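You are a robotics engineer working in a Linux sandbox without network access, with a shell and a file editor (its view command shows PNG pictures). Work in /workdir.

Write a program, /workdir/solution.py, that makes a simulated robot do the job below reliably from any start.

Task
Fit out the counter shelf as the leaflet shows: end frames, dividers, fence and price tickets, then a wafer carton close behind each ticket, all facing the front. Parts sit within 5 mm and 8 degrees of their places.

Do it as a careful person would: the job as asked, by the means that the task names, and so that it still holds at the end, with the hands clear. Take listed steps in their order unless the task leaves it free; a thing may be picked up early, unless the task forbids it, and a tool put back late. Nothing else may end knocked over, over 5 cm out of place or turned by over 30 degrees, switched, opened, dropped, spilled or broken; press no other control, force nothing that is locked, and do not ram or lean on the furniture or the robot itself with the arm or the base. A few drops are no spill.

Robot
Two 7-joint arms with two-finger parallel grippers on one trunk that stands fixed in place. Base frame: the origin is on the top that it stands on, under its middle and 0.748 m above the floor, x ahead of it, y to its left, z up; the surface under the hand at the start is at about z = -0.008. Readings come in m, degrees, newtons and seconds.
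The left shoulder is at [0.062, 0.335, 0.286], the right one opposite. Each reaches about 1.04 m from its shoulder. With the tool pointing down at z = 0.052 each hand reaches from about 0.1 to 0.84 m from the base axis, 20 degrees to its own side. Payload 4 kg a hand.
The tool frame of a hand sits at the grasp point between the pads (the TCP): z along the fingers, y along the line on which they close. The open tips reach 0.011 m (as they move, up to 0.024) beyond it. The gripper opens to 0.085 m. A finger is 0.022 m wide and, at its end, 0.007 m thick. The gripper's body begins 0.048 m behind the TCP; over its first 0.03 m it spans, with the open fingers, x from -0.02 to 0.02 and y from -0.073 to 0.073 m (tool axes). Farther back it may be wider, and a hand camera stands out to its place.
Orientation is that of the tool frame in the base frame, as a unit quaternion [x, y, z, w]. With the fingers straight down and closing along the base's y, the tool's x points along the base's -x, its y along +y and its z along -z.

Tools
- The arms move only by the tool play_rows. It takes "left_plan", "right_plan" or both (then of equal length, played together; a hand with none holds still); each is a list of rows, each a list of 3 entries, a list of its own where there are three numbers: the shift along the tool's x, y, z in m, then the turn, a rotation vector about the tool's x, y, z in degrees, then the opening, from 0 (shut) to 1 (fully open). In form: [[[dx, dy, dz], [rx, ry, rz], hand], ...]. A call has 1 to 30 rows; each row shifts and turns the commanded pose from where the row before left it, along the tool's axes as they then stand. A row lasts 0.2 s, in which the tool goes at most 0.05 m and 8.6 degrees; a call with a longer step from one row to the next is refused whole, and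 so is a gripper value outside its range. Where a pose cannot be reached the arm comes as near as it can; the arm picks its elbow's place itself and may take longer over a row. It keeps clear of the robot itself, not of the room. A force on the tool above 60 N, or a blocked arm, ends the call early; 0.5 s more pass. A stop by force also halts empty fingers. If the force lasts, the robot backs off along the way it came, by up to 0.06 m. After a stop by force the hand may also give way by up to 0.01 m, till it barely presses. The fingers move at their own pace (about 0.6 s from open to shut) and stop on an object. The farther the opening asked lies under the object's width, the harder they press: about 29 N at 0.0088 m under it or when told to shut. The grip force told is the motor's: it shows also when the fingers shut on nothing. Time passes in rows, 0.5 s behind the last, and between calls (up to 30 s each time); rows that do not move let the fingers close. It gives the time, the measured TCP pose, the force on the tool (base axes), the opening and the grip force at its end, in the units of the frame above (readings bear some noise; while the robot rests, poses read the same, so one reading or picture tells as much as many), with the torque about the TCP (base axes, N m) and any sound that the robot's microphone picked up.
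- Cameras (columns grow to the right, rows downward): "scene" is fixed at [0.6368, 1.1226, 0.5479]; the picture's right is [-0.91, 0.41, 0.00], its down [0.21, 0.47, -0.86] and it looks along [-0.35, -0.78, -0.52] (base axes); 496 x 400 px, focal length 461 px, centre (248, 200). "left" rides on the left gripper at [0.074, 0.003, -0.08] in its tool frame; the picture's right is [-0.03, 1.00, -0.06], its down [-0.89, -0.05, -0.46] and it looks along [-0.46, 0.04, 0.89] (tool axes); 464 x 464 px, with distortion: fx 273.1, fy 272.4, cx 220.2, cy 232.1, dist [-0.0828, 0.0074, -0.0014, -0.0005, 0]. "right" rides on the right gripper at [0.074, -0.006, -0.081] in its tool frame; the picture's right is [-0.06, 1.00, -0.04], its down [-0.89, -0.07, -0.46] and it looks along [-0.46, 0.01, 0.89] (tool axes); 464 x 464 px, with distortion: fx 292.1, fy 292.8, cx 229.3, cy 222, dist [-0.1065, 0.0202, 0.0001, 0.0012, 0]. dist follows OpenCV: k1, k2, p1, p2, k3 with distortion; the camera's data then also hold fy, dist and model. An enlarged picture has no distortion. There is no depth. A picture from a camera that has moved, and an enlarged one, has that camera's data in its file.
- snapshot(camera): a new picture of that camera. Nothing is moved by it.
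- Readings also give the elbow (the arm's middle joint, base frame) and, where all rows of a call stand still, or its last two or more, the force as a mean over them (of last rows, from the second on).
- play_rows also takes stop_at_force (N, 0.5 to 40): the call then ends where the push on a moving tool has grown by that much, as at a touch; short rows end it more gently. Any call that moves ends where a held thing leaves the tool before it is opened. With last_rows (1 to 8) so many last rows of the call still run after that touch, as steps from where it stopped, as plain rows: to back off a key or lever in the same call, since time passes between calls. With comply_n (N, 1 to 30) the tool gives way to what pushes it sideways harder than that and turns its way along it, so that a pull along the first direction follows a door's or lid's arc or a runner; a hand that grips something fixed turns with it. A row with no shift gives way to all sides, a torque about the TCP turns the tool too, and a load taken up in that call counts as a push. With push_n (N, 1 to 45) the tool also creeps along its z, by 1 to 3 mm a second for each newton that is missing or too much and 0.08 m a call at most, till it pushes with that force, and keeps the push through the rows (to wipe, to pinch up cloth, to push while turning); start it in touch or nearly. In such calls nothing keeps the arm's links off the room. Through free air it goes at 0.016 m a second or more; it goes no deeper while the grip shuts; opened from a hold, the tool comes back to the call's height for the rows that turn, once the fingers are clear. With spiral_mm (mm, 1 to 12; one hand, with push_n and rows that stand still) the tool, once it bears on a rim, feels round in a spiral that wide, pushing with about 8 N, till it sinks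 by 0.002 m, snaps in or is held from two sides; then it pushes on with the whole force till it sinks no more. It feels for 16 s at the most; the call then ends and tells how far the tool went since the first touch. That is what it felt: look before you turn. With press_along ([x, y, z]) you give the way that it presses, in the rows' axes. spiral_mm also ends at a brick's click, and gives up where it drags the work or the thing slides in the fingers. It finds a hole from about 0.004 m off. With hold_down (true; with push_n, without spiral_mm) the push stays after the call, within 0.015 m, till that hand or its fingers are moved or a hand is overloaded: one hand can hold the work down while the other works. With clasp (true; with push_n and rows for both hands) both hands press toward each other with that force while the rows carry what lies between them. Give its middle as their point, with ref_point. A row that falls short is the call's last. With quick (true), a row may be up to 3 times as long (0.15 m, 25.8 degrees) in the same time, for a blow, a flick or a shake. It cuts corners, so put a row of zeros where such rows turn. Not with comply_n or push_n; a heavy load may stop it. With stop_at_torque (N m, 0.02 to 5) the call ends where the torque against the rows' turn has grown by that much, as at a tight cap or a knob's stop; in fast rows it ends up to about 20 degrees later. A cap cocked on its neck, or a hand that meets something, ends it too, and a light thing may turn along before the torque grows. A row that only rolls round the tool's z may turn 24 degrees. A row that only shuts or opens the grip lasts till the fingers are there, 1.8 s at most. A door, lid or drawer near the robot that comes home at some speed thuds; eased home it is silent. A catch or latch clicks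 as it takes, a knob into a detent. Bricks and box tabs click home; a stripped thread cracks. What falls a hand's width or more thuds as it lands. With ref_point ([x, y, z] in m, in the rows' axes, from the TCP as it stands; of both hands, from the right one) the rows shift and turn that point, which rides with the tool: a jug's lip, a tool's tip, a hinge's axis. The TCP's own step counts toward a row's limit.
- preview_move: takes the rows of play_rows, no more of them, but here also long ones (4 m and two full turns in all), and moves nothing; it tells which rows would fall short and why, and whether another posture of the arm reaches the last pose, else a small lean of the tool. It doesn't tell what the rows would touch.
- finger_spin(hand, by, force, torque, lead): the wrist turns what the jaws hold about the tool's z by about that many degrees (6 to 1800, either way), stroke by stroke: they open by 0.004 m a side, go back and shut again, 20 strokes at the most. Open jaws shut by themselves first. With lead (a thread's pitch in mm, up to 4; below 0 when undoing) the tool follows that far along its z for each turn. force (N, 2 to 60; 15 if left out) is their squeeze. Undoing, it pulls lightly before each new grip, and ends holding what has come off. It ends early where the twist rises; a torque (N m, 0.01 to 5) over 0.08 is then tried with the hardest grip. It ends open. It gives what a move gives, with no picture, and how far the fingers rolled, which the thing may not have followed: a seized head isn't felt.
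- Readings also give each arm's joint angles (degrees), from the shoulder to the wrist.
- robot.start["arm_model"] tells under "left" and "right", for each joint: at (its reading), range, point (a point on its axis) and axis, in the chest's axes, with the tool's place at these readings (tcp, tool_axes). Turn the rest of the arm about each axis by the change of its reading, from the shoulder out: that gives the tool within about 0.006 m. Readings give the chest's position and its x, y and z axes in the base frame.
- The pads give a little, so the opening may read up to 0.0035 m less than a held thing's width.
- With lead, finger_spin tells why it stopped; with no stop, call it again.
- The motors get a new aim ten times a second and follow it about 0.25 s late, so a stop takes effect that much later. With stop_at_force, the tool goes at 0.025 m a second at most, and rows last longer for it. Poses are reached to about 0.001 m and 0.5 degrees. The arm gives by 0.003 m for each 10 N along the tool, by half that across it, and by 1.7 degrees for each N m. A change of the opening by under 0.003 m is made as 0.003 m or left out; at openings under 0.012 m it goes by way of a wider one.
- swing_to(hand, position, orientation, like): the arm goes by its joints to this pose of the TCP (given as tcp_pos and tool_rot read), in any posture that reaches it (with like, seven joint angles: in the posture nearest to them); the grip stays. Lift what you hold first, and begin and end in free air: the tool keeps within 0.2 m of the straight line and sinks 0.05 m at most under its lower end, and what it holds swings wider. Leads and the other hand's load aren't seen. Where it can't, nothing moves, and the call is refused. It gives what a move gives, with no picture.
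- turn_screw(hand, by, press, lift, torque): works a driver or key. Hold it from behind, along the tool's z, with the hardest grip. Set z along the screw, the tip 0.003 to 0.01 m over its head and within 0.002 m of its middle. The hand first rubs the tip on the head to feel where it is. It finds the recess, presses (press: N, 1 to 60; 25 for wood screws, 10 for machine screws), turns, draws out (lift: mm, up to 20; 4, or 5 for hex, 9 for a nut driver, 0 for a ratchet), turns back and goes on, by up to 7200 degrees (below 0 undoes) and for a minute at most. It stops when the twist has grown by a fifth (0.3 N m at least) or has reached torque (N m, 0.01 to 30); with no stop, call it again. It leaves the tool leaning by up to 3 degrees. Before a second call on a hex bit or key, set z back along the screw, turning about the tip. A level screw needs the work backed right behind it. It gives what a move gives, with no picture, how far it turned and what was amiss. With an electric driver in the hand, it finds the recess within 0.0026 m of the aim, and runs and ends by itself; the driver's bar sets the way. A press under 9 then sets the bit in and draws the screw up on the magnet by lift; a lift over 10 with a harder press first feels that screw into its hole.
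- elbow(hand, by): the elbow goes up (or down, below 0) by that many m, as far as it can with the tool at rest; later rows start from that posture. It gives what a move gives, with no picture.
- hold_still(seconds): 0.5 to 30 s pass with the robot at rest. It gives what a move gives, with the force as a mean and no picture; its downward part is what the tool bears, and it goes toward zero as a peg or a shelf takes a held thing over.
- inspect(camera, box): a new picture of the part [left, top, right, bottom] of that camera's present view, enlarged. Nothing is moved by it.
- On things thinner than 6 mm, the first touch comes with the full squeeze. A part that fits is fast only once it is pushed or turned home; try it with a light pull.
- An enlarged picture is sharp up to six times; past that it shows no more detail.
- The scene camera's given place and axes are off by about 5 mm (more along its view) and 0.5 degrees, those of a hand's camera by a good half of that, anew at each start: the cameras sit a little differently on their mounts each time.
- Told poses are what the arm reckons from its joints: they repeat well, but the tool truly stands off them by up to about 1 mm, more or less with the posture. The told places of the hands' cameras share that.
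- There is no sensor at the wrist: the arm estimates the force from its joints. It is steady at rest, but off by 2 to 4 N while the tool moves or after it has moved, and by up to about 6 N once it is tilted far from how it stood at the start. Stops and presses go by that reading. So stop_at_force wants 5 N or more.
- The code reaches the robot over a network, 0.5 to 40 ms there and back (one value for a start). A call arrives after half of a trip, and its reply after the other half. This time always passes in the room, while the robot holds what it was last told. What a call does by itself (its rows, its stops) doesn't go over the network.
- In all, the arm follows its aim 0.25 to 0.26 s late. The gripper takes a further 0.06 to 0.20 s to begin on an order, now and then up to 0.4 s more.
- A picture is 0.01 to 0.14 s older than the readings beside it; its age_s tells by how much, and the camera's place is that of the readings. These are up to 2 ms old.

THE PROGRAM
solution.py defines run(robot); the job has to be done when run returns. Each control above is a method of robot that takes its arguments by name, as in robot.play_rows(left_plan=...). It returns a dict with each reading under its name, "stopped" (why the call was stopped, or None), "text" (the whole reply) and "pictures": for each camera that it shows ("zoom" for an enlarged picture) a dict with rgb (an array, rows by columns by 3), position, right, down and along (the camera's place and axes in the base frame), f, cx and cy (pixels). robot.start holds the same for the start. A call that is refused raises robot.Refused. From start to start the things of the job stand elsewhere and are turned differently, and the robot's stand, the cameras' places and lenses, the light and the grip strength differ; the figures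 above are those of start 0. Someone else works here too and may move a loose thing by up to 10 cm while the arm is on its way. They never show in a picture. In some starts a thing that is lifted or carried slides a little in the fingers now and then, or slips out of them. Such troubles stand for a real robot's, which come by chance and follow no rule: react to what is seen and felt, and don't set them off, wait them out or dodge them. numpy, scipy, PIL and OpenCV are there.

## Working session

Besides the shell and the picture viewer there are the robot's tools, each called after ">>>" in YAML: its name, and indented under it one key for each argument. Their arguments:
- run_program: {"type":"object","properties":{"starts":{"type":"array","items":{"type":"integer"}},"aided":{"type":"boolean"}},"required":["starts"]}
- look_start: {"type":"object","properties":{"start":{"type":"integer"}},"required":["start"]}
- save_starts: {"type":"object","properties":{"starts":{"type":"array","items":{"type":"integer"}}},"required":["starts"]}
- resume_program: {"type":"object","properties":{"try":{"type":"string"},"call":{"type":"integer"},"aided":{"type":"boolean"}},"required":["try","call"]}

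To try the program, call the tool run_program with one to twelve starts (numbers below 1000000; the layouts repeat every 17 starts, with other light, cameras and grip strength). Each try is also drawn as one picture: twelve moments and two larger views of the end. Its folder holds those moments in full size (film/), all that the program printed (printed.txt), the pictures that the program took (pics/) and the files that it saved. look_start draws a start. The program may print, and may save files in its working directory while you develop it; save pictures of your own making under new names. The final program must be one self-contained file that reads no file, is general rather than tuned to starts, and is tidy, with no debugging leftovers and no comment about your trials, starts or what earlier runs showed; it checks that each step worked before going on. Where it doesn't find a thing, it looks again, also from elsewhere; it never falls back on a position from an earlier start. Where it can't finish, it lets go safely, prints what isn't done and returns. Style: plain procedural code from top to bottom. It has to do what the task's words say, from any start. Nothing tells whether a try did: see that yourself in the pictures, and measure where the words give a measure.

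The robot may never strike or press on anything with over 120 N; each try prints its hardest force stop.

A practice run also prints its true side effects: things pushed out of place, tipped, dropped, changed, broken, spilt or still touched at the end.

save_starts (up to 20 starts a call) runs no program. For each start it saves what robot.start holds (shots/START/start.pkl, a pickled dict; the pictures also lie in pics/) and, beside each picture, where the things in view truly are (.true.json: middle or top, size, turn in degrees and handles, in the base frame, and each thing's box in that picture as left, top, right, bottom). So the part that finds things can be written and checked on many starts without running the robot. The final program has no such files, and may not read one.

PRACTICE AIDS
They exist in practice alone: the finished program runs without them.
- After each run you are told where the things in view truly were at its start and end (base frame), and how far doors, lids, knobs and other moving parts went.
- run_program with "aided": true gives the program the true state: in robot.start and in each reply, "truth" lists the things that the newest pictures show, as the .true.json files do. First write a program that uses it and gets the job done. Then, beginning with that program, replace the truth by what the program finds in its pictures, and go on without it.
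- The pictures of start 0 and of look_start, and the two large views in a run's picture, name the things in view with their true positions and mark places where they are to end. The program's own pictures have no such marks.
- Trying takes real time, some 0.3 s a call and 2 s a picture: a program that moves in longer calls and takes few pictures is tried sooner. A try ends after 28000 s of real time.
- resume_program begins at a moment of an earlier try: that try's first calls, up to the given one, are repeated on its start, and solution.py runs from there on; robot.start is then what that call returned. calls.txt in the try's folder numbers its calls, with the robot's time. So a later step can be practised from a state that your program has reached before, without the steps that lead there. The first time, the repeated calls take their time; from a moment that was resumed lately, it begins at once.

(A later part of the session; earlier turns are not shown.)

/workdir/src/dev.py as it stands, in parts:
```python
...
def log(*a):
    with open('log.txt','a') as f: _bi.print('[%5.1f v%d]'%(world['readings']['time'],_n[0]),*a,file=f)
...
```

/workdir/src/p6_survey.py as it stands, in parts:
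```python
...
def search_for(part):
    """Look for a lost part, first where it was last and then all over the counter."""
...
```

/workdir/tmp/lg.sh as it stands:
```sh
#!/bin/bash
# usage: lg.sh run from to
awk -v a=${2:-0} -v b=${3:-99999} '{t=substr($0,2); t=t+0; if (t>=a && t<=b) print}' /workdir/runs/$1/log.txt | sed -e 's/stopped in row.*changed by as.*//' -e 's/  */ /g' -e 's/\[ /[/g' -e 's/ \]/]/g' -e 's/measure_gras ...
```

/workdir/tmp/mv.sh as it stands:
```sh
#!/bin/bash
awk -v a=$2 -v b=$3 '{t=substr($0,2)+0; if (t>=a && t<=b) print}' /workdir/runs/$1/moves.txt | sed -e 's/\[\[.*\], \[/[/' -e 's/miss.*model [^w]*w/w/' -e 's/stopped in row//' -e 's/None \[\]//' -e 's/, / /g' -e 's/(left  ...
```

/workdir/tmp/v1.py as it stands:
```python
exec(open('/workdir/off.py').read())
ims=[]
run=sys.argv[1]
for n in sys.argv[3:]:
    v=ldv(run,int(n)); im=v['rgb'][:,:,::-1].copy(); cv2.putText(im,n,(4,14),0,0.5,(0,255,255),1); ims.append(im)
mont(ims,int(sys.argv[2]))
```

>>> run_program:
  starts: [213,216,1001,1002,1003,1004,2001,2002,2003,2004,2005,2006]
  aided: true

```text
start 213: the program ran to its end; ended at 1046 s after 723 calls; force stops 0; side effects: none; picture: runs/029_start213/film.png
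truly, at the start (base frame, m): counter shelf middle [0.368, 0.366, 0.07], turned -142.0 degrees; wire fence middle [0.635, 0.636, 0.028], turned -43.0 degrees; tall end frame middle [0.658, 0.483, 0.049], turned -133.0 degrees; tall end frame middle [0.615, 0.523, 0.049], turned -133.0 degrees; low wire divider middle [0.569, 0.565, 0.029], turned -133.0 degrees; low wire divider middle [0.526, 0.605, 0.029], turned -133.0 degrees; low wire divider middle [0.482, 0.645, 0.029], turned -133.0 degrees; red price ticket middle [0.118, 0.268, 0.023], turned 46.0 degrees; raspberry wafer carton middle [0.179, 0.084, 0.06], turned 46.0 degrees; yellow price ticket middle [0.088, 0.174, 0.023], turned -134.0 degrees; honey wafer carton middle [0.241, 0.147, 0.06], turned 46.0 degrees; green price ticket middle [0.15, 0.237, 0.023], turned 46.0 degrees; pandan wafer carton middle [0.133, 0.129, 0.06], turned 46.0 degrees; purple price ticket middle [0.056, 0.205, 0.023], turned 46.0 degrees; taro wafer carton middle [0.195, 0.192, 0.06], turned 46.0 degrees; drilled block middle [0.586, 0.583, 0.004], turned -133.0 degrees
truly, at the end (base frame, m): counter shelf middle [0.368, 0.366, 0.07], turned -142.0 degrees; wire fence middle [0.335, 0.409, 0.053], turned 38.0 degrees; tall end frame middle [0.502, 0.447, 0.074], turned 128.0 degrees; tall end frame middle [0.256, 0.256, 0.074], turned 128.0 degrees; low wire divider middle [0.439, 0.399, 0.055], turned 128.0 degrees; low wire divider middle [0.378, 0.351, 0.055], turned 128.0 degrees; low wire divider middle [0.319, 0.305, 0.055], turned 128.0 degrees; red price ticket middle [0.407, 0.502, 0.027], turned -142.0 degrees; raspberry wafer carton middle [0.442, 0.457, 0.085], turned -143.0 degrees; yellow price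 ticket middle [0.347, 0.455, 0.027], turned -142.0 degrees; honey wafer carton middle [0.382, 0.411, 0.085], turned -143.0 degrees; green price ticket middle [0.286, 0.408, 0.027], turned -142.0 degrees; pandan wafer carton middle [0.321, 0.364, 0.085], turned -142.0 degrees; purple price ticket middle [0.227, 0.362, 0.027], turned -142.0 degrees; taro wafer carton middle [0.261, 0.316, 0.085], turned -142.0 degrees; counter shelf leaflet middle [0.576, 0.083, 0.127], turned -142.0 degrees

start 216: the program ran to its end; ended at 1030 s after 706 calls; force stops 0; side effects: none; picture: runs/029_start216/film.png
truly, at the start (base frame, m): counter shelf middle [0.374, 0.317, 0.063], turned -144.0 degrees; wire fence middle [0.66, 0.546, 0.022], turned -53.0 degrees; tall end frame middle [0.655, 0.397, 0.042], turned -143.0 degrees; tall end frame middle [0.621, 0.443, 0.042], turned -143.0 degrees; low wire divider middle [0.584, 0.491, 0.023], turned -143.0 degrees; low wire divider middle [0.55, 0.536, 0.023], turned -143.0 degrees; low wire divider middle [0.516, 0.582, 0.023], turned -143.0 degrees; red price ticket middle [0.064, 0.161, 0.017], turned 38.0 degrees; raspberry wafer carton middle [0.14, 0.064, 0.053], turned 38.0 degrees; yellow price ticket middle [0.131, 0.214, 0.017], turned -142.0 degrees; honey wafer carton middle [0.169, 0.166, 0.053], turned 38.0 degrees; green price ticket middle [0.105, 0.247, 0.017], turned 38.0 degrees; pandan wafer carton middle [0.102, 0.113, 0.053], turned -142.0 degrees; purple price ticket middle [0.038, 0.194, 0.017], turned -142.0 degrees; taro wafer carton middle [0.207, 0.117, 0.053], turned -142.0 degrees; counter shelf leaflet middle [0.631, 0.053, 0.123], turned -154.0 degrees
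truly, at the end (base frame, m): counter shelf middle [0.374, 0.317, 0.063], turned -144.0 degrees; wire fence middle [0.342, 0.36, 0.046], turned 36.0 degrees; tall end frame middle [0.506, 0.391, 0.067], turned 126.0 degrees; tall end frame middle [0.264, 0.216, 0.067], turned 126.0 degrees; low wire divider middle [0.444, 0.346, 0.048], turned 126.0 degrees; low wire divider middle [0.384, 0.303, 0.048], turned 126.0 degrees; low wire divider middle [0.324, 0.26, 0.048], turned 126.0 degrees; red price ticket middle [0.416, 0.448, 0.021], turned -144.0 degrees; raspberry wafer carton middle [0.449, 0.403, 0.078], turned -144.0 degrees; yellow price ticket middle [0.356, 0.404, 0.021], turned -144.0 degrees; honey wafer carton middle [0.388, 0.36, 0.078], turned -144.0 degrees; green price ticket middle [0.296, 0.362, 0.021], turned -145.0 degrees; pandan wafer carton middle [0.328, 0.317, 0.078], turned -144.0 degrees; purple price ticket middle [0.236, 0.318, 0.021], turned -144.0 degrees; taro wafer carton middle [0.267, 0.276, 0.078], turned -144.0 degrees

start 1001: the program ran to its end; ended at 866 s after 588 calls; force stops 0; side effects: none; picture: runs/029_start1001/film.png
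truly, at the start (base frame, m): counter shelf middle [0.314, 0.343, 0.074], turned -133.0 degrees; wire fence middle [0.61, 0.575, 0.03], turned -54.0 degrees; tall end frame middle [0.602, 0.416, 0.052], turned -144.0 degrees; tall end frame middle [0.567, 0.464, 0.052], turned -144.0 degrees; low wire divider middle [0.529, 0.515, 0.032], turned -144.0 degrees; low wire divider middle [0.493, 0.564, 0.032], turned -144.0 degrees; low wire divider middle [0.457, 0.613, 0.032], turned -144.0 degrees; raspberry wafer carton middle [0.206, 0.109, 0.064], turned 50.0 degrees; yellow price ticket middle [0.046, 0.124, 0.026], turned 50.0 degrees; honey wafer carton middle [0.155, 0.152, 0.064], turned 50.0 degrees; green price ticket middle [0.105, 0.194, 0.026], turned -130.0 degrees; pandan wafer carton middle [0.148, 0.039, 0.064], turned 50.0 degrees; purple price ticket middle [0.07, 0.223, 0.026], turned -130.0 degrees; taro wafer carton middle [0.097, 0.081, 0.064], turned 50.0 degrees; counter shelf leaflet middle [0.551, 0.045, 0.129], turned -138.0 degrees; drilled block middle [0.549, 0.531, 0.005], turned -144.0 degrees
truly, at the end (base frame, m): counter shelf middle [0.314, 0.343, 0.074], turned -133.0 degrees; wire fence middle [0.61, 0.575, 0.03], turned -54.0 degrees; tall end frame middle [0.437, 0.449, 0.078], turned 137.0 degrees; tall end frame middle [0.222, 0.217, 0.078], turned -43.0 degrees; low wire divider middle [0.38, 0.388, 0.058], turned 137.0 degrees; low wire divider middle [0.327, 0.331, 0.058], turned -43.0 degrees; low wire divider middle [0.272, 0.271, 0.058], turned -43.0 degrees; red price ticket middle [0.011, 0.153, 0.026], turned 50.0 degrees; raspberry wafer carton middle [0.206, 0.109, 0.064], turned 50.0 degrees; yellow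 price ticket middle [0.046, 0.124, 0.026], turned 50.0 degrees; honey wafer carton middle [0.155, 0.152, 0.064], turned 50.0 degrees; green price ticket middle [0.105, 0.194, 0.026], turned -130.0 degrees; pandan wafer carton middle [0.148, 0.039, 0.064], turned 50.0 degrees; purple price ticket middle [0.07, 0.223, 0.026], turned -130.0 degrees; taro wafer carton middle [0.097, 0.081, 0.064], turned 50.0 degrees; counter shelf leaflet middle [0.551, 0.045, 0.129], turned -138.0 degrees

start 1002: the program ran to its end; ended at 719 s after 530 calls; force stops 0; side effects: none; picture: runs/029_start1002/film.png
truly, at the start (base frame, m): counter shelf middle [0.296, 0.336, 0.077], turned -136.0 degrees; wire fence middle [0.596, 0.578, 0.033], turned -39.0 degrees; tall end frame middle [0.63, 0.421, 0.055], turned -129.0 degrees; tall end frame middle [0.582, 0.46, 0.055], turned -129.0 degrees; low wire divider middle [0.532, 0.501, 0.034], turned -129.0 degrees; low wire divider middle [0.484, 0.539, 0.034], turned -129.0 degrees; low wire divider middle [0.437, 0.578, 0.034], turned -129.0 degrees; red price ticket middle [0.061, 0.211, 0.028], turned 48.0 degrees; raspberry wafer carton middle [0.084, 0.068, 0.066], turned 49.0 degrees; yellow price ticket middle [0.096, 0.181, 0.028], turned -132.0 degrees; honey wafer carton middle [0.145, 0.137, 0.066], turned 47.0 degrees; pandan wafer carton middle [0.134, 0.024, 0.066], turned -132.0 degrees; purple price ticket middle [0.035, 0.112, 0.028], turned -132.0 degrees; taro wafer carton middle [0.195, 0.093, 0.066], turned 48.0 degrees; counter shelf leaflet middle [0.583, 0.092, 0.131], turned -132.0 degrees; drilled block middle [0.549, 0.52, 0.008], turned -129.0 degrees
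truly, at the end (base frame, m): counter shelf middle [0.296, 0.336, 0.077], turned -136.0 degrees; wire fence middle [0.596, 0.578, 0.033], turned -39.0 degrees; tall end frame middle [0.194, 0.21, 0.081], turned 134.0 degrees; tall end frame middle [0.425, 0.436, 0.081], turned 134.0 degrees; low wire divider middle [0.309, 0.323, 0.061], turned 134.0 degrees; low wire divider middle [0.253, 0.268, 0.061], turned -46.0 degrees; low wire divider middle [0.367, 0.379, 0.061], turned -46.0 degrees; red price ticket middle [0.061, 0.211, 0.028], turned 48.0 degrees; raspberry wafer carton middle [0.084, 0.068, 0.066], turned 49.0 degrees; yellow price ticket middle [0.096, 0.181, 0.028], turned -132.0 degrees; honey wafer carton middle [0.145, 0.137, 0.066], turned 47.0 degrees; pandan wafer carton middle [0.134, 0.024, 0.066], turned -132.0 degrees; purple price ticket middle [0.035, 0.112, 0.028], turned -132.0 degrees; taro wafer carton middle [0.195, 0.093, 0.066], turned 48.0 degrees; counter shelf leaflet middle [0.583, 0.092, 0.131], turned -132.0 degrees

start 1003: the program ran to its end; ended at 1122 s after 755 calls; force stops 0; side effects: none; picture: runs/029_start1003/film.png
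truly, at the start (base frame, m): counter shelf middle [0.319, 0.304, 0.066], turned -134.0 degrees; wire fence middle [0.542, 0.602, 0.024], turned -40.0 degrees; tall end frame middle [0.57, 0.453, 0.045], turned -130.0 degrees; tall end frame middle [0.526, 0.49, 0.045], turned -130.0 degrees; low wire divider middle [0.48, 0.53, 0.026], turned -130.0 degrees; low wire divider middle [0.435, 0.568, 0.026], turned -130.0 degrees; low wire divider middle [0.391, 0.605, 0.026], turned -130.0 degrees; raspberry wafer carton middle [0.073, 0.087, 0.056], turned 48.0 degrees; yellow price ticket middle [0.085, 0.194, 0.02], turned 48.0 degrees; honey wafer carton middle [0.119, 0.045, 0.056], turned 48.0 degrees; pandan wafer carton middle [0.178, 0.109, 0.056], turned -132.0 degrees; purple price ticket middle [0.053, 0.223, 0.02], turned 48.0 degrees; taro wafer carton middle [0.131, 0.151, 0.056], turned -133.0 degrees; counter shelf leaflet middle [0.561, 0.068, 0.125], turned -147.0 degrees; drilled block middle [0.496, 0.548, 0.001], turned -130.0 degrees; delivery insert middle [0.091, 0.129, 0.002], turned -132.0 degrees
truly, at the end (base frame, m): counter shelf middle [0.319, 0.304, 0.066], turned -135.0 degrees; wire fence middle [0.548, 0.602, 0.024], turned -39.0 degrees; tall end frame middle [0.223, 0.183, 0.07], turned 135.0 degrees; tall end frame middle [0.434, 0.397, 0.07], turned -45.0 degrees; low wire divider middle [0.384, 0.346, 0.051], turned 135.0 degrees; low wire divider middle [0.331, 0.292, 0.051], turned 135.0 degrees; low wire divider middle [0.338, 0.401, 0.024], turned 88.0 degrees; red price ticket middle [-0.005, 0.159, 0.02], turned 48.0 degrees; raspberry wafer carton middle [0.073, 0.087, 0.056], turned 48.0 degrees; yellow price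 ticket middle [0.085, 0.194, 0.02], turned 48.0 degrees; honey wafer carton middle [0.119, 0.045, 0.056], turned 48.0 degrees; green price ticket middle [0.027, 0.129, 0.02], turned 48.0 degrees; pandan wafer carton middle [0.178, 0.109, 0.056], turned -132.0 degrees; purple price ticket middle [0.053, 0.223, 0.02], turned 48.0 degrees; taro wafer carton middle [0.131, 0.151, 0.056], turned -133.0 degrees; counter shelf leaflet middle [0.561, 0.068, 0.125], turned -147.0 degrees

start 1004: the program ran to its end; ended at 770 s after 567 calls; force stops 0; side effects: none; picture: runs/029_start1004/film.png
truly, at the start (base frame, m): counter shelf middle [0.35, 0.327, 0.082], turned -131.0 degrees; wire fence middle [0.589, 0.628, 0.035], turned -36.0 degrees; tall end frame middle [0.632, 0.466, 0.058], turned -126.0 degrees; tall end frame middle [0.58, 0.504, 0.058], turned -126.0 degrees; low wire divider middle [0.526, 0.544, 0.037], turned -126.0 degrees; low wire divider middle [0.474, 0.582, 0.037], turned -126.0 degrees; low wire divider middle [0.423, 0.62, 0.037], turned -126.0 degrees; red price ticket middle [0.085, 0.228, 0.031], turned 50.0 degrees; raspberry wafer carton middle [0.165, 0.034, 0.071], turned -130.0 degrees; yellow price ticket middle [0.059, 0.124, 0.031], turned 50.0 degrees; honey wafer carton middle [0.112, 0.079, 0.071], turned -130.0 degrees; green price ticket middle [0.121, 0.197, 0.031], turned 50.0 degrees; pandan wafer carton middle [0.174, 0.152, 0.071], turned 50.0 degrees; purple price ticket middle [0.022, 0.155, 0.031], turned 50.0 degrees; taro wafer carton middle [0.227, 0.107, 0.071], turned 50.0 degrees; counter shelf leaflet middle [0.561, 0.061, 0.132], turned -139.0 degrees
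truly, at the end (base frame, m): counter shelf middle [0.35, 0.327, 0.082], turned -131.0 degrees; wire fence middle [0.592, 0.628, 0.035], turned -36.0 degrees; tall end frame middle [0.252, 0.187, 0.086], turned -41.0 degrees; tall end frame middle [0.472, 0.436, 0.086], turned 139.0 degrees; low wire divider middle [0.419, 0.376, 0.065], turned 139.0 degrees; low wire divider middle [0.365, 0.315, 0.065], turned 139.0 degrees; low wire divider middle [0.309, 0.252, 0.065], turned -41.0 degrees; red price ticket middle [0.085, 0.228, 0.031], turned 50.0 degrees; raspberry wafer carton middle [0.165, 0.034, 0.071], turned -130.0 degrees; yellow price ticket middle [0.059, 0.124, 0.031], turned 50.0 degrees; honey wafer carton middle [0.112, 0.079, 0.071], turned -130.0 degrees; green price ticket middle [0.121, 0.197, 0.031], turned 50.0 degrees; pandan wafer carton middle [0.174, 0.152, 0.071], turned 50.0 degrees; purple price ticket middle [0.022, 0.155, 0.031], turned 50.0 degrees; taro wafer carton middle [0.227, 0.107, 0.071], turned 50.0 degrees; counter shelf leaflet middle [0.561, 0.06, 0.132], turned -140.0 degrees

start 2001: the program ran to its end; ended at 1711 s after 1167 calls; force stops 0; side effects: none; picture: runs/029_start2001/film.png
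truly, at the start (base frame, m): counter shelf middle [0.374, 0.317, 0.063], turned -144.0 degrees; wire fence middle [0.66, 0.546, 0.022], turned -53.0 degrees; tall end frame middle [0.655, 0.397, 0.042], turned -143.0 degrees; tall end frame middle [0.621, 0.443, 0.042], turned -143.0 degrees; low wire divider middle [0.584, 0.491, 0.023], turned -143.0 degrees; low wire divider middle [0.55, 0.536, 0.023], turned -143.0 degrees; low wire divider middle [0.516, 0.582, 0.023], turned -143.0 degrees; red price ticket middle [0.064, 0.161, 0.017], turned 38.0 degrees; raspberry wafer carton middle [0.14, 0.064, 0.053], turned 38.0 degrees; yellow price ticket middle [0.131, 0.214, 0.017], turned -142.0 degrees; honey wafer carton middle [0.169, 0.165, 0.053], turned 38.0 degrees; green price ticket middle [0.105, 0.247, 0.017], turned 38.0 degrees; pandan wafer carton middle [0.102, 0.113, 0.053], turned -142.0 degrees; purple price ticket middle [0.038, 0.194, 0.017], turned -142.0 degrees; taro wafer carton middle [0.207, 0.117, 0.053], turned -142.0 degrees; drilled block middle [0.604, 0.504, -0.001], turned -143.0 degrees
truly, at the end (base frame, m): counter shelf middle [0.374, 0.317, 0.063], turned -144.0 degrees; wire fence middle [0.344, 0.359, 0.046], turned 36.0 degrees; tall end frame middle [0.506, 0.391, 0.067], turned 126.0 degrees; tall end frame middle [0.267, 0.218, 0.067], turned 126.0 degrees; low wire divider middle [0.443, 0.347, 0.048], turned 126.0 degrees; low wire divider middle [0.324, 0.26, 0.048], turned 126.0 degrees; low wire divider middle [0.384, 0.303, 0.048], turned 126.0 degrees; red price ticket middle [0.416, 0.447, 0.021], turned -144.0 degrees; raspberry wafer carton middle [0.448, 0.403, 0.078], turned -144.0 degrees; yellow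 price ticket middle [0.355, 0.404, 0.021], turned -144.0 degrees; honey wafer carton middle [0.387, 0.36, 0.078], turned -145.0 degrees; green price ticket middle [0.297, 0.361, 0.021], turned -144.0 degrees; pandan wafer carton middle [0.329, 0.316, 0.078], turned -144.0 degrees; purple price ticket middle [0.236, 0.318, 0.021], turned 36.0 degrees; taro wafer carton middle [0.267, 0.276, 0.078], turned -144.0 degrees

start 2002: the program ran to its end; ended at 1921 s after 1293 calls; force stops 0; side effects: wj wafers green was dropped, not set down; wj wafers yellow was dropped, not set down; wj fence was dropped, not set down; picture: runs/029_start2002/film.png
truly, at the start (base frame, m): counter shelf middle [0.401, 0.351, 0.07], turned -140.0 degrees; wire fence middle [0.68, 0.581, 0.03], turned -46.0 degrees; tall end frame middle [0.694, 0.436, 0.05], turned -136.0 degrees; tall end frame middle [0.655, 0.476, 0.05], turned -136.0 degrees; low wire divider middle [0.614, 0.518, 0.031], turned -136.0 degrees; low wire divider middle [0.575, 0.558, 0.031], turned -136.0 degrees; low wire divider middle [0.536, 0.598, 0.031], turned -136.0 degrees; red price ticket middle [0.165, 0.246, 0.026], turned -135.0 degrees; raspberry wafer carton middle [0.15, 0.144, 0.06], turned -135.0 degrees; yellow price ticket middle [0.077, 0.216, 0.026], turned 46.0 degrees; honey wafer carton middle [0.251, 0.161, 0.06], turned 44.0 degrees; green price ticket middle [0.136, 0.275, 0.026], turned 45.0 degrees; pandan wafer carton middle [0.193, 0.102, 0.06], turned 45.0 degrees; purple price ticket middle [0.107, 0.187, 0.026], turned -135.0 degrees; taro wafer carton middle [0.208, 0.204, 0.06], turned 47.0 degrees; counter shelf leaflet middle [0.618, 0.094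, 0.131], turned -135.0 degrees
truly, at the end (base frame, m): counter shelf middle [0.401, 0.351, 0.07], turned -140.0 degrees; wire fence middle [0.641, 0.547, 0.017], turned -50.0 degrees; tall end frame middle [0.303, 0.245, 0.074], turned 130.0 degrees; tall end frame middle [0.522, 0.433, 0.074], turned 130.0 degrees; low wire divider middle [0.468, 0.387, 0.055], turned 130.0 degrees; low wire divider middle [0.411, 0.338, 0.055], turned 130.0 degrees; low wire divider middle [0.356, 0.291, 0.055], turned 130.0 degrees; red price ticket middle [0.433, 0.483, 0.029], turned -140.0 degrees; raspberry wafer carton middle [0.469, 0.442, 0.084], turned -142.0 degrees; yellow price ticket middle [0.363, 0.345, 0.028], turned -40.0 degrees; honey wafer carton middle [0.4, 0.405, 0.05], turned 43.0 degrees; green price ticket middle [0.321, 0.389, 0.029], turned -139.0 degrees; pandan wafer carton middle [0.358, 0.348, 0.087], turned -139.0 degrees; purple price ticket middle [0.266, 0.341, 0.029], turned -140.0 degrees; taro wafer carton middle [0.304, 0.301, 0.084], turned -140.0 degrees

start 2003: the program ran to its end; ended at 1595 s after 1000 calls; force stops 0; side effects: none; picture: runs/029_start2003/film.png
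truly, at the start (base frame, m): counter shelf middle [0.395, 0.342, 0.071], turned -135.0 degrees; wire fence middle [0.643, 0.612, 0.03], turned -43.0 degrees; tall end frame middle [0.663, 0.465, 0.05], turned -133.0 degrees; tall end frame middle [0.622, 0.504, 0.05], turned -133.0 degrees; low wire divider middle [0.578, 0.545, 0.032], turned -133.0 degrees; low wire divider middle [0.537, 0.583, 0.032], turned -133.0 degrees; low wire divider middle [0.496, 0.622, 0.032], turned -133.0 degrees; red price ticket middle [0.14, 0.266, 0.026], turned 40.0 degrees; raspberry wafer carton middle [0.142, 0.132, 0.061], turned 40.0 degrees; yellow price ticket middle [0.168, 0.234, 0.026], turned -140.0 degrees; honey wafer carton middle [0.182, 0.085, 0.061], turned 40.0 degrees; green price ticket middle [0.103, 0.179, 0.026], turned 39.0 degrees; pandan wafer carton middle [0.207, 0.187, 0.061], turned 40.0 degrees; purple price ticket middle [0.076, 0.212, 0.026], turned -140.0 degrees; taro wafer carton middle [0.246, 0.14, 0.061], turned -141.0 degrees; counter shelf leaflet middle [0.596, 0.025, 0.131], turned -131.0 degrees
truly, at the end (base frame, m): counter shelf middle [0.395, 0.342, 0.071], turned -135.0 degrees; wire fence middle [0.358, 0.378, 0.055], turned 45.0 degrees; tall end frame middle [0.512, 0.437, 0.075], turned 135.0 degrees; tall end frame middle [0.304, 0.225, 0.075], turned 135.0 degrees; low wire divider middle [0.459, 0.384, 0.056], turned 135.0 degrees; low wire divider middle [0.406, 0.329, 0.056], turned 135.0 degrees; low wire divider middle [0.356, 0.279, 0.056], turned 135.0 degrees; red price ticket middle [0.414, 0.477, 0.03], turned -135.0 degrees; raspberry wafer carton middle [0.451, 0.44, 0.086], turned -135.0 degrees;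 yellow price ticket middle [0.363, 0.425, 0.03], turned -135.0 degrees; honey wafer carton middle [0.4, 0.388, 0.086], turned -134.0 degrees; green price ticket middle [0.311, 0.372, 0.03], turned -135.0 degrees; pandan wafer carton middle [0.349, 0.336, 0.086], turned -135.0 degrees; purple price ticket middle [0.259, 0.32, 0.03], turned -134.0 degrees; taro wafer carton middle [0.298, 0.282, 0.086], turned -135.0 degrees; counter shelf leaflet middle [0.596, 0.025, 0.131], turned -131.0 degrees

start 2004: the program ran to its end; ended at 2002 s after 1760 calls; force stops 0; side effects: none; picture: runs/029_start2004/film.png
truly, at the start (base frame, m): counter shelf middle [0.314, 0.343, 0.074], turned -133.0 degrees; wire fence middle [0.61, 0.575, 0.03], turned -54.0 degrees; tall end frame middle [0.602, 0.416, 0.052], turned -144.0 degrees; tall end frame middle [0.567, 0.464, 0.052], turned -144.0 degrees; low wire divider middle [0.529, 0.515, 0.032], turned -144.0 degrees; low wire divider middle [0.493, 0.564, 0.032], turned -144.0 degrees; low wire divider middle [0.457, 0.613, 0.032], turned -144.0 degrees; red price ticket middle [0.011, 0.153, 0.026], turned 50.0 degrees; raspberry wafer carton middle [0.206, 0.11, 0.064], turned 50.0 degrees; honey wafer carton middle [0.155, 0.152, 0.064], turned 50.0 degrees; pandan wafer carton middle [0.148, 0.039, 0.064], turned 50.0 degrees; purple price ticket middle [0.07, 0.223, 0.026], turned -130.0 degrees; taro wafer carton middle [0.097, 0.081, 0.064], turned 50.0 degrees; counter shelf leaflet middle [0.551, 0.045, 0.129], turned -138.0 degrees; drilled block middle [0.549, 0.531, 0.005], turned -144.0 degrees; delivery insert middle [0.115, 0.126, 0.006], turned -130.0 degrees
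truly, at the end (base frame, m): counter shelf middle [0.301, 0.354, 0.074], turned -127.0 degrees; wire fence middle [0.61, 0.575, 0.03], turned -54.0 degrees; tall end frame middle [0.413, 0.471, 0.078], turned 143.0 degrees; tall end frame middle [0.222, 0.219, 0.078], turned 143.0 degrees; low wire divider middle [0.316, 0.342, 0.058], turned 143.0 degrees; low wire divider middle [0.363, 0.404, 0.058], turned 143.0 degrees; low wire divider middle [0.268, 0.279, 0.058], turned 143.0 degrees; red price ticket middle [0.318, 0.451, 0.05], turned -126.0 degrees; raspberry wafer carton middle [0.204, 0.111, 0.064], turned 51.0 degrees; yellow price ticket middle [0.02, 0.136, 0.018], turned 45.0 degrees; honey wafer carton middle [0.307, 0.299, 0.09], turned -128.0 degrees; green price ticket middle [0.208, 0.375, 0.03], turned -127.0 degrees; pandan wafer carton middle [0.146, 0.04, 0.064], turned 51.0 degrees; purple price ticket middle [0.16, 0.312, 0.03], turned -127.0 degrees; taro wafer carton middle [0.405, 0.422, 0.09], turned -130.0 degrees; delivery insert middle [0.112, 0.127, 0.006], turned -129.0 degrees
                                   ~^^^^^^^^^
  File "solution.py", line 1629, in take
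    get_ready(hand)
    ~~~~~~~~~^^^^^^
  File "solution.py", line 1037, in get_ready
    park(OTHER[hand])
    ~~~~^^^^^^^^^^^^^
  File "solution.py", line 1028, in park
    move(hand, *way)
    ~~~~^^^^^^^^^^^^
  File "solution.py", line 886, in move
    why = play(hand, poses, step)
  File "solution.py", line 2048, in play
    if world['readings']['time']>_LIMIT: raise RuntimeError('dev time limit')
                                         ^^^^^^^^^^^^^^^^^^^^^^^^^^^^^^^^^^^^
RuntimeError: dev time limit

start 2005: the program ran to its end; ended at 2001 s after 1365 calls; force stops 1, the hardest at 60 N; side effects: none; picture: runs/029_start2005/film.png
truly, at the start (base frame, m): counter shelf middle [0.296, 0.336, 0.077], turned -136.0 degrees; wire fence middle [0.596, 0.578, 0.033], turned -39.0 degrees; tall end frame middle [0.63, 0.421, 0.055], turned -129.0 degrees; tall end frame middle [0.582, 0.46, 0.055], turned -129.0 degrees; low wire divider middle [0.532, 0.501, 0.034], turned -129.0 degrees; low wire divider middle [0.484, 0.539, 0.034], turned -129.0 degrees; low wire divider middle [0.437, 0.578, 0.034], turned -129.0 degrees; red price ticket middle [0.061, 0.211, 0.028], turned 48.0 degrees; raspberry wafer carton middle [0.084, 0.068, 0.066], turned 49.0 degrees; yellow price ticket middle [0.096, 0.181, 0.028], turned -132.0 degrees; honey wafer carton middle [0.145, 0.137, 0.066], turned 47.0 degrees; pandan wafer carton middle [0.134, 0.024, 0.066], turned -132.0 degrees; purple price ticket middle [0.035, 0.112, 0.028], turned -132.0 degrees; taro wafer carton middle [0.195, 0.093, 0.066], turned 48.0 degrees; counter shelf leaflet middle [0.583, 0.092, 0.131], turned -132.0 degrees; drilled block middle [0.549, 0.52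, 0.008], turned -129.0 degrees
truly, at the end (base frame, m): counter shelf middle [0.296, 0.336, 0.077], turned -136.0 degrees; wire fence middle [0.257, 0.376, 0.059], turned -136.0 degrees; tall end frame middle [0.198, 0.214, 0.081], turned 134.0 degrees; tall end frame middle [0.422, 0.433, 0.081], turned 134.0 degrees; low wire divider middle [0.252, 0.267, 0.061], turned 134.0 degrees; low wire divider middle [0.365, 0.378, 0.061], turned 134.0 degrees; red price ticket middle [0.32, 0.482, 0.032], turned -136.0 degrees; raspberry wafer carton middle [0.361, 0.441, 0.093], turned -136.0 degrees; yellow price ticket middle [0.081, 0.171, 0.028], turned -129.0 degrees; honey wafer carton middle [0.305, 0.384, 0.093], turned -136.0 degrees; green price ticket middle [0.206, 0.371, 0.032], turned -136.0 degrees; pandan wafer carton middle [0.248, 0.329, 0.093], turned -136.0 degrees; purple price ticket middle [0.15, 0.314, 0.032], turned -136.0 degrees; taro wafer carton middle [0.117, 0.125, 0.034], turned 103.0 degrees; delivery insert middle [0.092, 0.102, 0.009], turned -129.0 degrees; counter shelf leaflet middle [0.583, 0.092, 0.131], turned -132.0 degrees
0.22)
                       ~~~~~~^^^^^^^^
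  File "solution.py", line 1401, in viewer
    get_ready(hand)
    ~~~~~~~~~^^^^^^
  File "solution.py", line 1037, in get_ready
    park(OTHER[hand])
    ~~~~^^^^^^^^^^^^^
  File "solution.py", line 1028, in park
    move(hand, *way)
    ~~~~^^^^^^^^^^^^
  File "solution.py", line 886, in move
    why = play(hand, poses, step)
  File "solution.py", line 2048, in play
    if world['readings']['time']>_LIMIT: raise RuntimeError('dev time limit')
                                         ^^^^^^^^^^^^^^^^^^^^^^^^^^^^^^^^^^^^
RuntimeError: dev time limit

start 2006: the program ran to its end; ended at 1789 s after 1152 calls; force stops 0; side effects: wj wafers yellow was dropped, not set down; wj wafers purple was dropped, not set down; wj fence was dropped, not set down; picture: runs/029_start2006/film.png
truly, at the start (base frame, m): counter shelf middle [0.319, 0.304, 0.066], turned -134.0 degrees; wire fence middle [0.542, 0.602, 0.024], turned -40.0 degrees; tall end frame middle [0.57, 0.453, 0.045], turned -130.0 degrees; tall end frame middle [0.526, 0.49, 0.045], turned -130.0 degrees; low wire divider middle [0.48, 0.53, 0.026], turned -130.0 degrees; low wire divider middle [0.435, 0.568, 0.026], turned -130.0 degrees; low wire divider middle [0.391, 0.605, 0.026], turned -130.0 degrees; red price ticket middle [-0.005, 0.159, 0.02], turned 48.0 degrees; raspberry wafer carton middle [0.073, 0.087, 0.056], turned 48.0 degrees; yellow price ticket middle [0.085, 0.194, 0.02], turned 48.0 degrees; honey wafer carton middle [0.119, 0.045, 0.056], turned 48.0 degrees; green price ticket middle [0.027, 0.129, 0.02], turned 48.0 degrees; pandan wafer carton middle [0.178, 0.109, 0.056], turned -132.0 degrees; purple price ticket middle [0.053, 0.223, 0.02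], turned 48.0 degrees; taro wafer carton middle [0.131, 0.151, 0.056], turned -133.0 degrees; drilled block middle [0.496, 0.548, 0.001], turned -130.0 degrees
truly, at the end (base frame, m): counter shelf middle [0.319, 0.304, 0.066], turned -134.0 degrees; wire fence middle [0.279, 0.343, 0.05], turned -134.0 degrees; tall end frame middle [0.227, 0.187, 0.07], turned 136.0 degrees; tall end frame middle [0.437, 0.4, 0.07], turned 135.0 degrees; low wire divider middle [0.383, 0.345, 0.051], turned 136.0 degrees; low wire divider middle [0.277, 0.237, 0.051], turned 136.0 degrees; low wire divider middle [0.331, 0.292, 0.051], turned 136.0 degrees; red price ticket middle [0.338, 0.442, 0.024], turned -134.0 degrees; raspberry wafer carton middle [0.378, 0.403, 0.081], turned -135.0 degrees; yellow price ticket middle [0.286, 0.388, 0.024], turned -134.0 degrees; honey wafer carton middle [0.133, 0.21, 0.023], turned 30.0 degrees; green price ticket middle [0.233, 0.336, 0.024], turned -134.0 degrees; pandan wafer carton middle [0.273, 0.296, 0.081], turned -134.0 degrees; purple price ticket middle [0.18, 0.282, 0.024], turned -134.0 degrees; taro wafer carton middle [0.22, 0.243, 0.081], turned -134.0 degrees; counter shelf leaflet middle [0.561, 0.068, 0.125], turned -147.0 degrees
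```

```bash
cd /workdir; cat > tmp/ep.sh <<'E'
#!/bin/bash
# episodes: compact story without normal steps
for r in /workdir/runs/$1*; do echo "== $(basename $r)"; grep -E "INJECT|PRINT|hand_over|search_for [a-z]|drag |lay_aside [a-z]|ELBOW|GONE|take |set_down|blocked|limit" $r/log.txt | grep -v "  fit\|stop.*as muc" | awk -v a=${2:-0} -v b=${3:-99999} '{t=substr($0,2)+0; if (t>=a && t<=b) print}' | sed -E -e 's/^\[ *([0-9]+)\.[0-9] v([0-9]+)\] *(INJECT)/\n\1v\2 \3/' -e 's/^\[[^]]*\] *//' -e 's/ +/ /g' -e 's/stopped in row [0-9]+ \([a-z ]*\): //' -e 's/; the comm.*//' -e 's/PRINT The [a-z ]*: /!/' -e 's/PRINT The [a-z ]* slipped.*/!SLIP/' -e 's/end frame/E/; s/divider/D/; s/([a-z])[a-z]* ticket/\1T/; s/([a-z])[a-z]* carton/\1C/; s/left/L/; s/right/R/; s/INJECT.*/DROP/; s/ELBOW.*/ELB/; s/ ?\[.*//; s/search_for.*/srch/; s/set_down/sd/; s/hand_over/ho/; s/take/tk/; s/ $//' | grep -v '^!dropped' | cut -c1-34 | tr '\n' ';' | sed -e 's/;;/\n/g' -E -e 's/tk ([A-Za-z]+);sd \1 [LR];/\1 /g'; echo; done
E
chmod +x tmp/ep.sh; tmp/ep.sh 029_start100; tmp/ep.sh 029_start200
```

```text
== 029_start1001
E tk E;sd E L
203v35 DROP;!SLIP;srch;tk E;ho E L;tk E L;sd E R;tk D;!it is not where it was.;D tk D;sd D L
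424v71 DROP;!SLIP;srch;tk D;ho D L;tk D L;stop R tk short;sd D R;D tk D;sd D L
619v103 DROP;!SLIP;srch;tk D;drag D;!no hand could get at it.;tk D;stop R tk short;ho D R;tk D R;sd D L;PRINT Not done: pT, green ticket, ;
== 029_start1002
E tk E;sd E L
222v35 DROP;!SLIP;srch;tk E;ho E L;ELB;tk E L;sd E R;tk D;sd D L
377v58 DROP;!SLIP;srch;tk D;ho D R;tk D R;sd D L;D tk D;sd D L
573v90 DROP;!SLIP;srch;tk D;ho D L;tk D L;sd D R;PRINT Not done: pT, green ticket, ;
== 029_start1003
tk E;sd E L
168v26 DROP;!SLIP;srch;tk E;ho E L;ELB;tk E L;sd E R;E E tk D;sd D L
425v67 DROP;!SLIP;srch;tk D;drag D;!no hand could get at it.;srch;tk D;drag D;!no hand could get at it.;tk D;ho D L;tk D L;stop R tk short;sd D R;D tk D;!it is not where it was.;D tk D;sd D L
800v127 DROP;!SLIP;srch;tk D;!the L hand was stopped (the held ;!SLIP;srch;tk D;drag D;!no hand could get at it.;tk D;drag D;!no hand could get at it.;tk D;drag D;!no hand could get at it.;tk D;drag D;!no hand could get at it.;tk D;drag D;!no hand could get at it.;tk D;drag D;!no hand could get at it.;tk D;drag D;!no hand could get at it.;PRINT Not done: D, pT, green ticke;
== 029_start1004
E tk E;sd E L
213v35 DROP;!SLIP;srch;tk E;ho E L;tk E L;sd E R;tk D;sd D L
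364v58 DROP;!SLIP;srch;tk D;ho D L;tk D L;sd D R;D D tk D;sd D L
608v99 DROP;!SLIP;srch;tk D;ho D L;tk D L;sd D R;PRINT Not done: pT, green ticket, ;
== 029_start2001
E E D D D tk gC;sd gC R
379v71 DROP;!SLIP;srch;tk gC;ho gC R;tk gC R;ho gC L;tk gC L;sd gC R;yC tk pT;sd pT R
780v122 DROP;!SLIP;srch;tk pT;stop R tk short;ho pT R;tk pT R;sd pT L;gT rT yT tk fence;sd fence L
1181v178 DROP;!SLIP;srch;tk rC;sd rC L
1292v188 DROP;!SLIP;srch;tk rC;ho rC R;tk rC R;sd rC L;yC gC pC SHELF GONE 2;SHELF GONE 2;PRINT The shelf is fitted out.;
== 029_start2002
E E D D D rC pC pT gT rT tk yT;sd yT L
674v130 DROP;!SLIP;srch;tk yT;drag yT;!no hand could get at it.;tk yT;drag yT;!no hand could get at it.;tk yT;drag yT;!no hand could get at it.;tk yT;drag yT;!no hand could get at it.;tk yT;drag yT;!no hand could get at it.;tk yT;drag yT;!no hand could get at it.;tk yT;drag yT;!no hand could get at it.;tk fence;sd fence L
971v158 DROP;!SLIP;srch;tk fence;drag fence;!no hand could get at it.;tk fence;drag fence;!no hand could get at it.;tk fence;drag fence;!no hand could get at it.;tk fence;drag fence;!no hand could get at it.;tk fence;drag fence;!no hand could get at it.;tk fence;drag fence;!no hand could get at it.;tk fence;drag fence;!no hand could get at it.;rC tk yC;sd yC L
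1286v205 DROP;!SLIP;srch;tk yC;ho yC L;tk yC L;ELB;sd yC R;!it has swung round in the fingers;ho yC R;!it cannot be made out in the fing;ho yC R;!it cannot be made out in the fing;ho yC R;tk yC R;ho yC L;!it cannot be made out in the fing;ho yC L;!it cannot be made out in the fing;ho yC L;!it cannot be made out in the fing;!SLIP;tk gC;sd gC L
1731v244 DROP;!SLIP;srch;gC pC PRINT Not done: yT, fence, yC.;
== 029_start2003
E E D D D gC tk rC;sd rC L
439v84 DROP;!SLIP;srch;rC pT gT rT rT tk yT;sd yT L
796v150 DROP;!SLIP;srch;yT tk fence;sd fence L
941v169 DROP;!SLIP;srch;srch;rC yC gC tk pC;sd pC L
1353v235 DROP;!SLIP;srch;tk pC;ho pC R;tk pC R;sd pC L;PRINT The shelf is fitted out.;
== 029_start2004
E E D D D pC tk yC;sd yC R
436v84 DROP;sd yC R;!it cannot be made out in the fing;!SLIP;srch;tk yC;ho yC R;tk yC R;sd yC L;pT pT gT tk rT;sd rT L
862v149 DROP;!SLIP;srch;rT SHELF GONE 2;!it does not go in.;sd rT L;SHELF GONE 2;!it does not go in.;sd rT L;SHELF GONE 2;!it does not go in.;sd rT L;SHELF GONE 2;!it does not go in.;sd rT L;SHELF GONE 2;!it does not go in.;sd rT L;SHELF GONE 2;!it does not go in.;ho rT L;tk rT L;ho rT R;tk rT R;sd rT L;SHELF GONE 2;!it does not go in.;lay_aside rT L;yT SHELF GONE 2;!it does not go in.;sd yT L;SHELF GONE 2;!it does not go in.;sd yT L;SHELF GONE 2;!it does not go in.;sd yT L;SHELF GONE 2;!it does not go in.;sd yT L;SHELF GONE 2;!it does not go in.;sd yT L;SHELF GONE 2;!it does not go in.;sd yT L;SHELF GONE 2;!it does not go in.;lay_aside yT L;tk fence; if world;RuntimeError: dev time limit;
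== 029_start2005
E E D D D rC rC tk yC;sd yC L
494v100 DROP;!SLIP;srch;tk yC;ho yC R;tk yC R;ho yC L;tk yC L;sd yC R;PRINT Held up: the delivery insert;PRINT Held up: the delivery insert;PRINT Held up: the delivery insert;pT pT tk gT;sd gT L
1001v151 DROP;!SLIP;srch;tk gT;drag gT;!no hand could get at it.;srch;tk gT;drag gT;!no hand could get at it.;srch;tk gT;ho gT L;tk gT L;sd gT R;gT rT rT tk yT;!no hand could get at it.;tk yT;drag yT;!no hand could get at it.;tk yT;drag yT;stop R drag short;!the R hand was stopped (the force;tk yT;drag yT;ELB;!no hand could get at it.;tk fence;sd fence L
1684v237 DROP;!SLIP;srch;rC yC gC tk pC;!it is not where it was.;tk pC;sd pC L
1999v290 DROP;!SLIP;srch; if world;RuntimeError: dev time limit;
== 029_start2006
E E D D D rC tk pC;sd pC R
434v84 DROP;!SLIP;srch;pC tk pT;sd pT R
644v114 DROP;!SLIP;srch;tk pT;drag pT;!no hand could get at it.;tk pT;stop R tk short;ho pT R;tk pT R;sd pT L;gT rT yT tk fence;sd fence L
1061v167 DROP;!SLIP;srch;tk fence;drag fence;!no hand could get at it.;tk fence;ho fence L;tk fence L;sd fence R;rC tk yC;sd yC L
1354v206 DROP;!SLIP;srch;tk yC;drag yC;!no hand could get at it.;tk yC;drag yC;!no hand could get at it.;tk yC;drag yC;!no hand could get at it.;tk yC;drag yC;!no hand could get at it.;tk yC;drag yC;!no hand could get at it.;tk yC;drag yC;!no hand could get at it.;tk gC;!it is not where it was.;gC pC PRINT Not done: yC.;
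```

```bash
cd /workdir; python3 tmp/tr.py 029_start2004 | grep -E "shelf|insert|block"; tmp/lg.sh 029_start2004 860 1030 | grep -v "fit mg" | cut -c1-130; sed -n '/^def find_rims/,/^def calibrate/p' src/p3_vision.py
```

```text
   v159-160(987s) shelf [-13, 11, 0] yaw+6 tilt0
[862.5 v149] INJECT drop at row 27 of 34 [-117. -56. 120.]
[863.6 v149] PRINT The red ticket: dropped.
[863.6 v149] PRINT The red ticket slipped out of the fingers.
[863.6 v149] search_for red ticket 
[915.6 v155] fit fs:search_for m 0.71 s 1.00 [7.2 -0.1 1.6] [-0.1 0.2 0.2] TRUE [1.7 -0. 11.4] yaw 0 tilt 35/0
[915.6 v155] fit fs:search_for m 0.00 s 1.00 [-2.5 -5.1 -0.2] [5.3 -0.2 -0.7] TRUE [-67.7 5.4 12.9] yaw 1 tilt 35/5
[915.6 v155] examine red ticket 
[953.5 v158] fit examine m 1.00 s 0.88 [0.9 -0.4 1.] [-0.2 -0.3 0.4] TRUE [-1.2 0.2 -0.9] yaw 0 tilt 35/35
[953.5 v158] fit fl:examine m 0.34 s 0.85 [4.6 0.2 -0.6] [-0. 0. -0.3] TRUE [-5.1 0. -0.8] yaw 0 tilt 35/0
[953.5 v158] take red ticket 
[966.4 v159] fit take m 1.00 s 0.75 [-0.8 0.3 -0.] [0.1 -0. -0.1] TRUE [-0.4 -0.1 -0.9] yaw 0 tilt 35/35
[976.0 v159] took left [47. 55. 1.] depth 0.017 w 0.0029/0.0030 31.7
[976.0 v159] set_down red ticket left [-40. -55. 8.]
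[987.0 v162] SHELF GONE 2
[987.0 v162] fit fs:<genexpr> m 0.25 s 0.02 [-3.9 2.5 0.6] [-3.3 0.1 -0.2] TRUE [-28.3 -2.4 -1.6] yaw -174 tilt 4/8
[987.0 v162] fit fs:<genexpr> m 0.97 s 0.27 [-0.4 5.8 -0.6] [-6.7 0.4 3.8] TRUE [-1. 0.8 -0.3] yaw -178 tilt 4/5
[987.0 v162] drift [0, 0] None
[990.6 v162] stop left lower short [-0.8 -0.4 -23.3] F [-0.5, -0.3, 2.0] 
[990.6 v163] rim [-0.9 0.3 23.1] [0.1 0.2 -0.1]
[993.8 v163] stop left lower short [-0.6 -0.5 -23.3] F [0.5, -2.1, 1.1] 
[993.8 v164] rim [-0.5 0.2 23.] [0. -0.1 0.1]
[996.9 v164] stop left lower short [0.2 -0.2 -23.1] F [-0.2, -2.7, 0.8] 
[996.9 v165] rim [-0.2 -0.3 22.7] [-0.1 -0.1 0.1]
[999.9 v165] stop left lower short [-0.4 0. -22.7] F [-1.3, -1.8, 2.2] 
[999.9 v166] rim [-0.1 0.2 22.7] [-0.1 -0.1 0.2]
[1002.9 v166] stop left lower short [-0.1 0.1 -22.4] F [-0.4, -1.3, 1.7] 
[1002.9 v167] rim [0.3 -0. 22.8] [-0.2 0. 0.2]
[1006.0 v167] stop left lower short [-0.3 0.3 -22.9] F [-0.2, -0.5, 2.0] 
[1006.0 v168] rim [-0.2 0.8 22.8] [0.2 -0. 0.1]
[1009.4 v168] stop left lower short [1. 0.8 -22.8] F [-0.1, -2.0, 0.7] 
[1009.4 v169] rim [1.4 -0.3 22.8] [-0.1 -0. -0.2]
[1012.8 v169] stop left lower short [-0.5 0.5 -23.] F [-0.6, -0.7, 2.3] 
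[1012.8 v170] rim [-0.2 0.5 22.7] [-0. -0. -0.]
[1015.9 v170] stop left lower short [-0.4 -0.3 -22.4] F [-1.5, -1.6, 1.5] 
[1015.9 v171] rim [-0.3 0. 22.6] [-0. -0.1 -0.]
[1019.3 v171] stop left lower short [0.4 0.2 -22.6] F [-1.9, -0.9, 0.9] 
[1019.3 v172] rim [0.5 -0.1 22.7] [-0.1 0.2 0.5]
[1022.8 v172] stop left lower short [-0.4 -0.6 -22.9] F [-0.7, -2.0, 2.7] 
[1022.8 v173] rim [-0.5 -0.2 22.5] [0. -0.3 0.]
[1026.0 v173] stop left lower short [-0.5 0.1 -22.3] F [-0.8, -1.2, 3.2] 
[1026.0 v174] rim [-0.2 0.3 22.5] [-0.1 0.1 -0.]
[1029.4 v174] stop left lower short [0.5 0.5 -22.5] F [-0.7, -2.2, 2.1] 
[1029.4 v175] rim [0.6 -0.2 22.5] [-0.1 0. -0.]
def find_rims(view, search):
    """The numbers and pixel places of the sockets seen within search of where they should be."""
    angles = np.linspace(0, 2 * np.pi, 48, endpoint=False)
    spokes = np.column_stack([np.cos(angles), np.sin(angles), 0 * angles])
    numbers, pixels = [], []
    for number, middle in enumerate(carry(world["shelf"], world["scale"] * SOCKETS)):
        if sample(picture_map(view, "hidden"), project(view, middle + 0.008 * spokes)).any():
            continue
        image, points = flatten(view, "bright", middle, search + 0.009, 0.0003)
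        likeness = rim_likeness(image, 0.0003)[30:-30, 30:-30]
        if likeness.max() < 0.55:
            continue
        points = points[30:-30, 30:-30].reshape(-1, 3)
        middle = points[np.argmax(likeness.ravel() - 8 * length(points - middle))]
        offset = 0
        for radius, sign in ((RIM_INNER, 1), (RIM_OUTER, -1)):
            radii = radius * world["scale"] + np.linspace(-0.001, 0.001, 41)
            profiles = sample(picture_map(view, "bright"), project(view, middle + radii[:, None, None] * spokes))
            slopes = sign * gaussian_filter1d(profiles, 5, axis=0, order=1, mode="nearest")
            offset = offset + radii[slopes.argmax(0)] @ spokes / len(spokes)
        numbers.append(number)
        pixels.append(project(view, middle + offset))
    return np.array(numbers, int), np.reshape(pixels, (-1, 2))


def rim_misses(view, numbers, pixels, shelf):
    """About how far, in millimetres, the sighted sockets lie from those of a shelf at this pose."""
    points = carry(shelf, world["scale"] * SOCKETS[numbers])
    return (300 * (project(view, points) - pixels) / view["focal"]).ravel()


def calibrate(hand, views, measure_kit):
```

```bash
cd /workdir; tmp/mv.sh 029_start2004 960 988;  sed -n '/^def shelf_drift/,/^# ---/p' src/p3_vision.py | head -50; grep -n "^def " src/p3_vision.py | awk '{printf "%s ", $2}' | sed 's/([^ ]*//g'; python3 tmp/v1.py 029_start2004 3 156 159 160
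```

```text
[965.4 v158] l [0.377 0.541 0.093 47.758 54.714 0.317]] w 0.0161 0.0 F [-0.2 -0.9 1.5] 
[970.0 v159] l [[0.346 0.507 0.06 47.74 54.746 0.193]] w 0.0161 0.1 F [0.2 -0.7 1.5] 
[971.3 v159] l [0.345 0.507 0.059 47.349 55.046 0.225]] w 0.0032 32.4 F [1.7 -2.1 0.7] 
[974.3 v159] l [[0.321 0.532 0.079 47.446 55.127 0.038]] w 0.0036 32.5 F [7.6 -9.5 -0.8] 
[976.0 v159] l [[0.321 0.532 0.099 47.446 55.127 0.038]] w 0.0029 31.7 F [0.0 -1.4 -0.1] 
[980.8 v159] l [0.288 0.444 0.112 47.305 20.0 -0.0]] w 0.0029 32.0 F [0.4 -1.4 2.1] 
[982.3 v159] r [0.299 -0.101 0.369 45.028 -0.106 -0.044]] w 0.0848 0.0 F [-0.5 0.9 -1.0] 
[986.0 v159] r [0.356 0.268 0.224 0.0 15.0 15.0]] w 0.0848 0.1 F [-0.6 2.4 -1.2] 
def shelf_drift(views):
    """The level shift and turn that brings the shelf to where its sockets are seen, or None if too few are."""
    sightings = [(view, *find_rims(view, 0.005)) for view in views]
    if len({number for _, numbers, _ in sightings for number in numbers}) < 4:
        return None

    def misses(x):
        shelf = world["shelf"] @ nudge([x[0], x[1], 0, 0, 0, x[2]])
        return np.concatenate([x * (30, 30, 20)] + [rim_misses(*sighting, shelf) for sighting in sightings])

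    x, y, angle = least_squares(misses, np.zeros(3), loss="soft_l1", f_scale=0.3, x_scale=1e-3).x
    return nudge([x, y, 0, 0, 0, angle])


# ---------------------------------------------------------------- finding the parts
view_from camera_pose project lens_at look sample hidden_by_hands picture_map flatten looked_at rim_likeness guess_shelf find_rims rim_misses calibrate shelf_is_gone shelf_drift face_edges outline edge_profiles polish fit_standing fit_lying traces carve nestle detect print_misfit 
```

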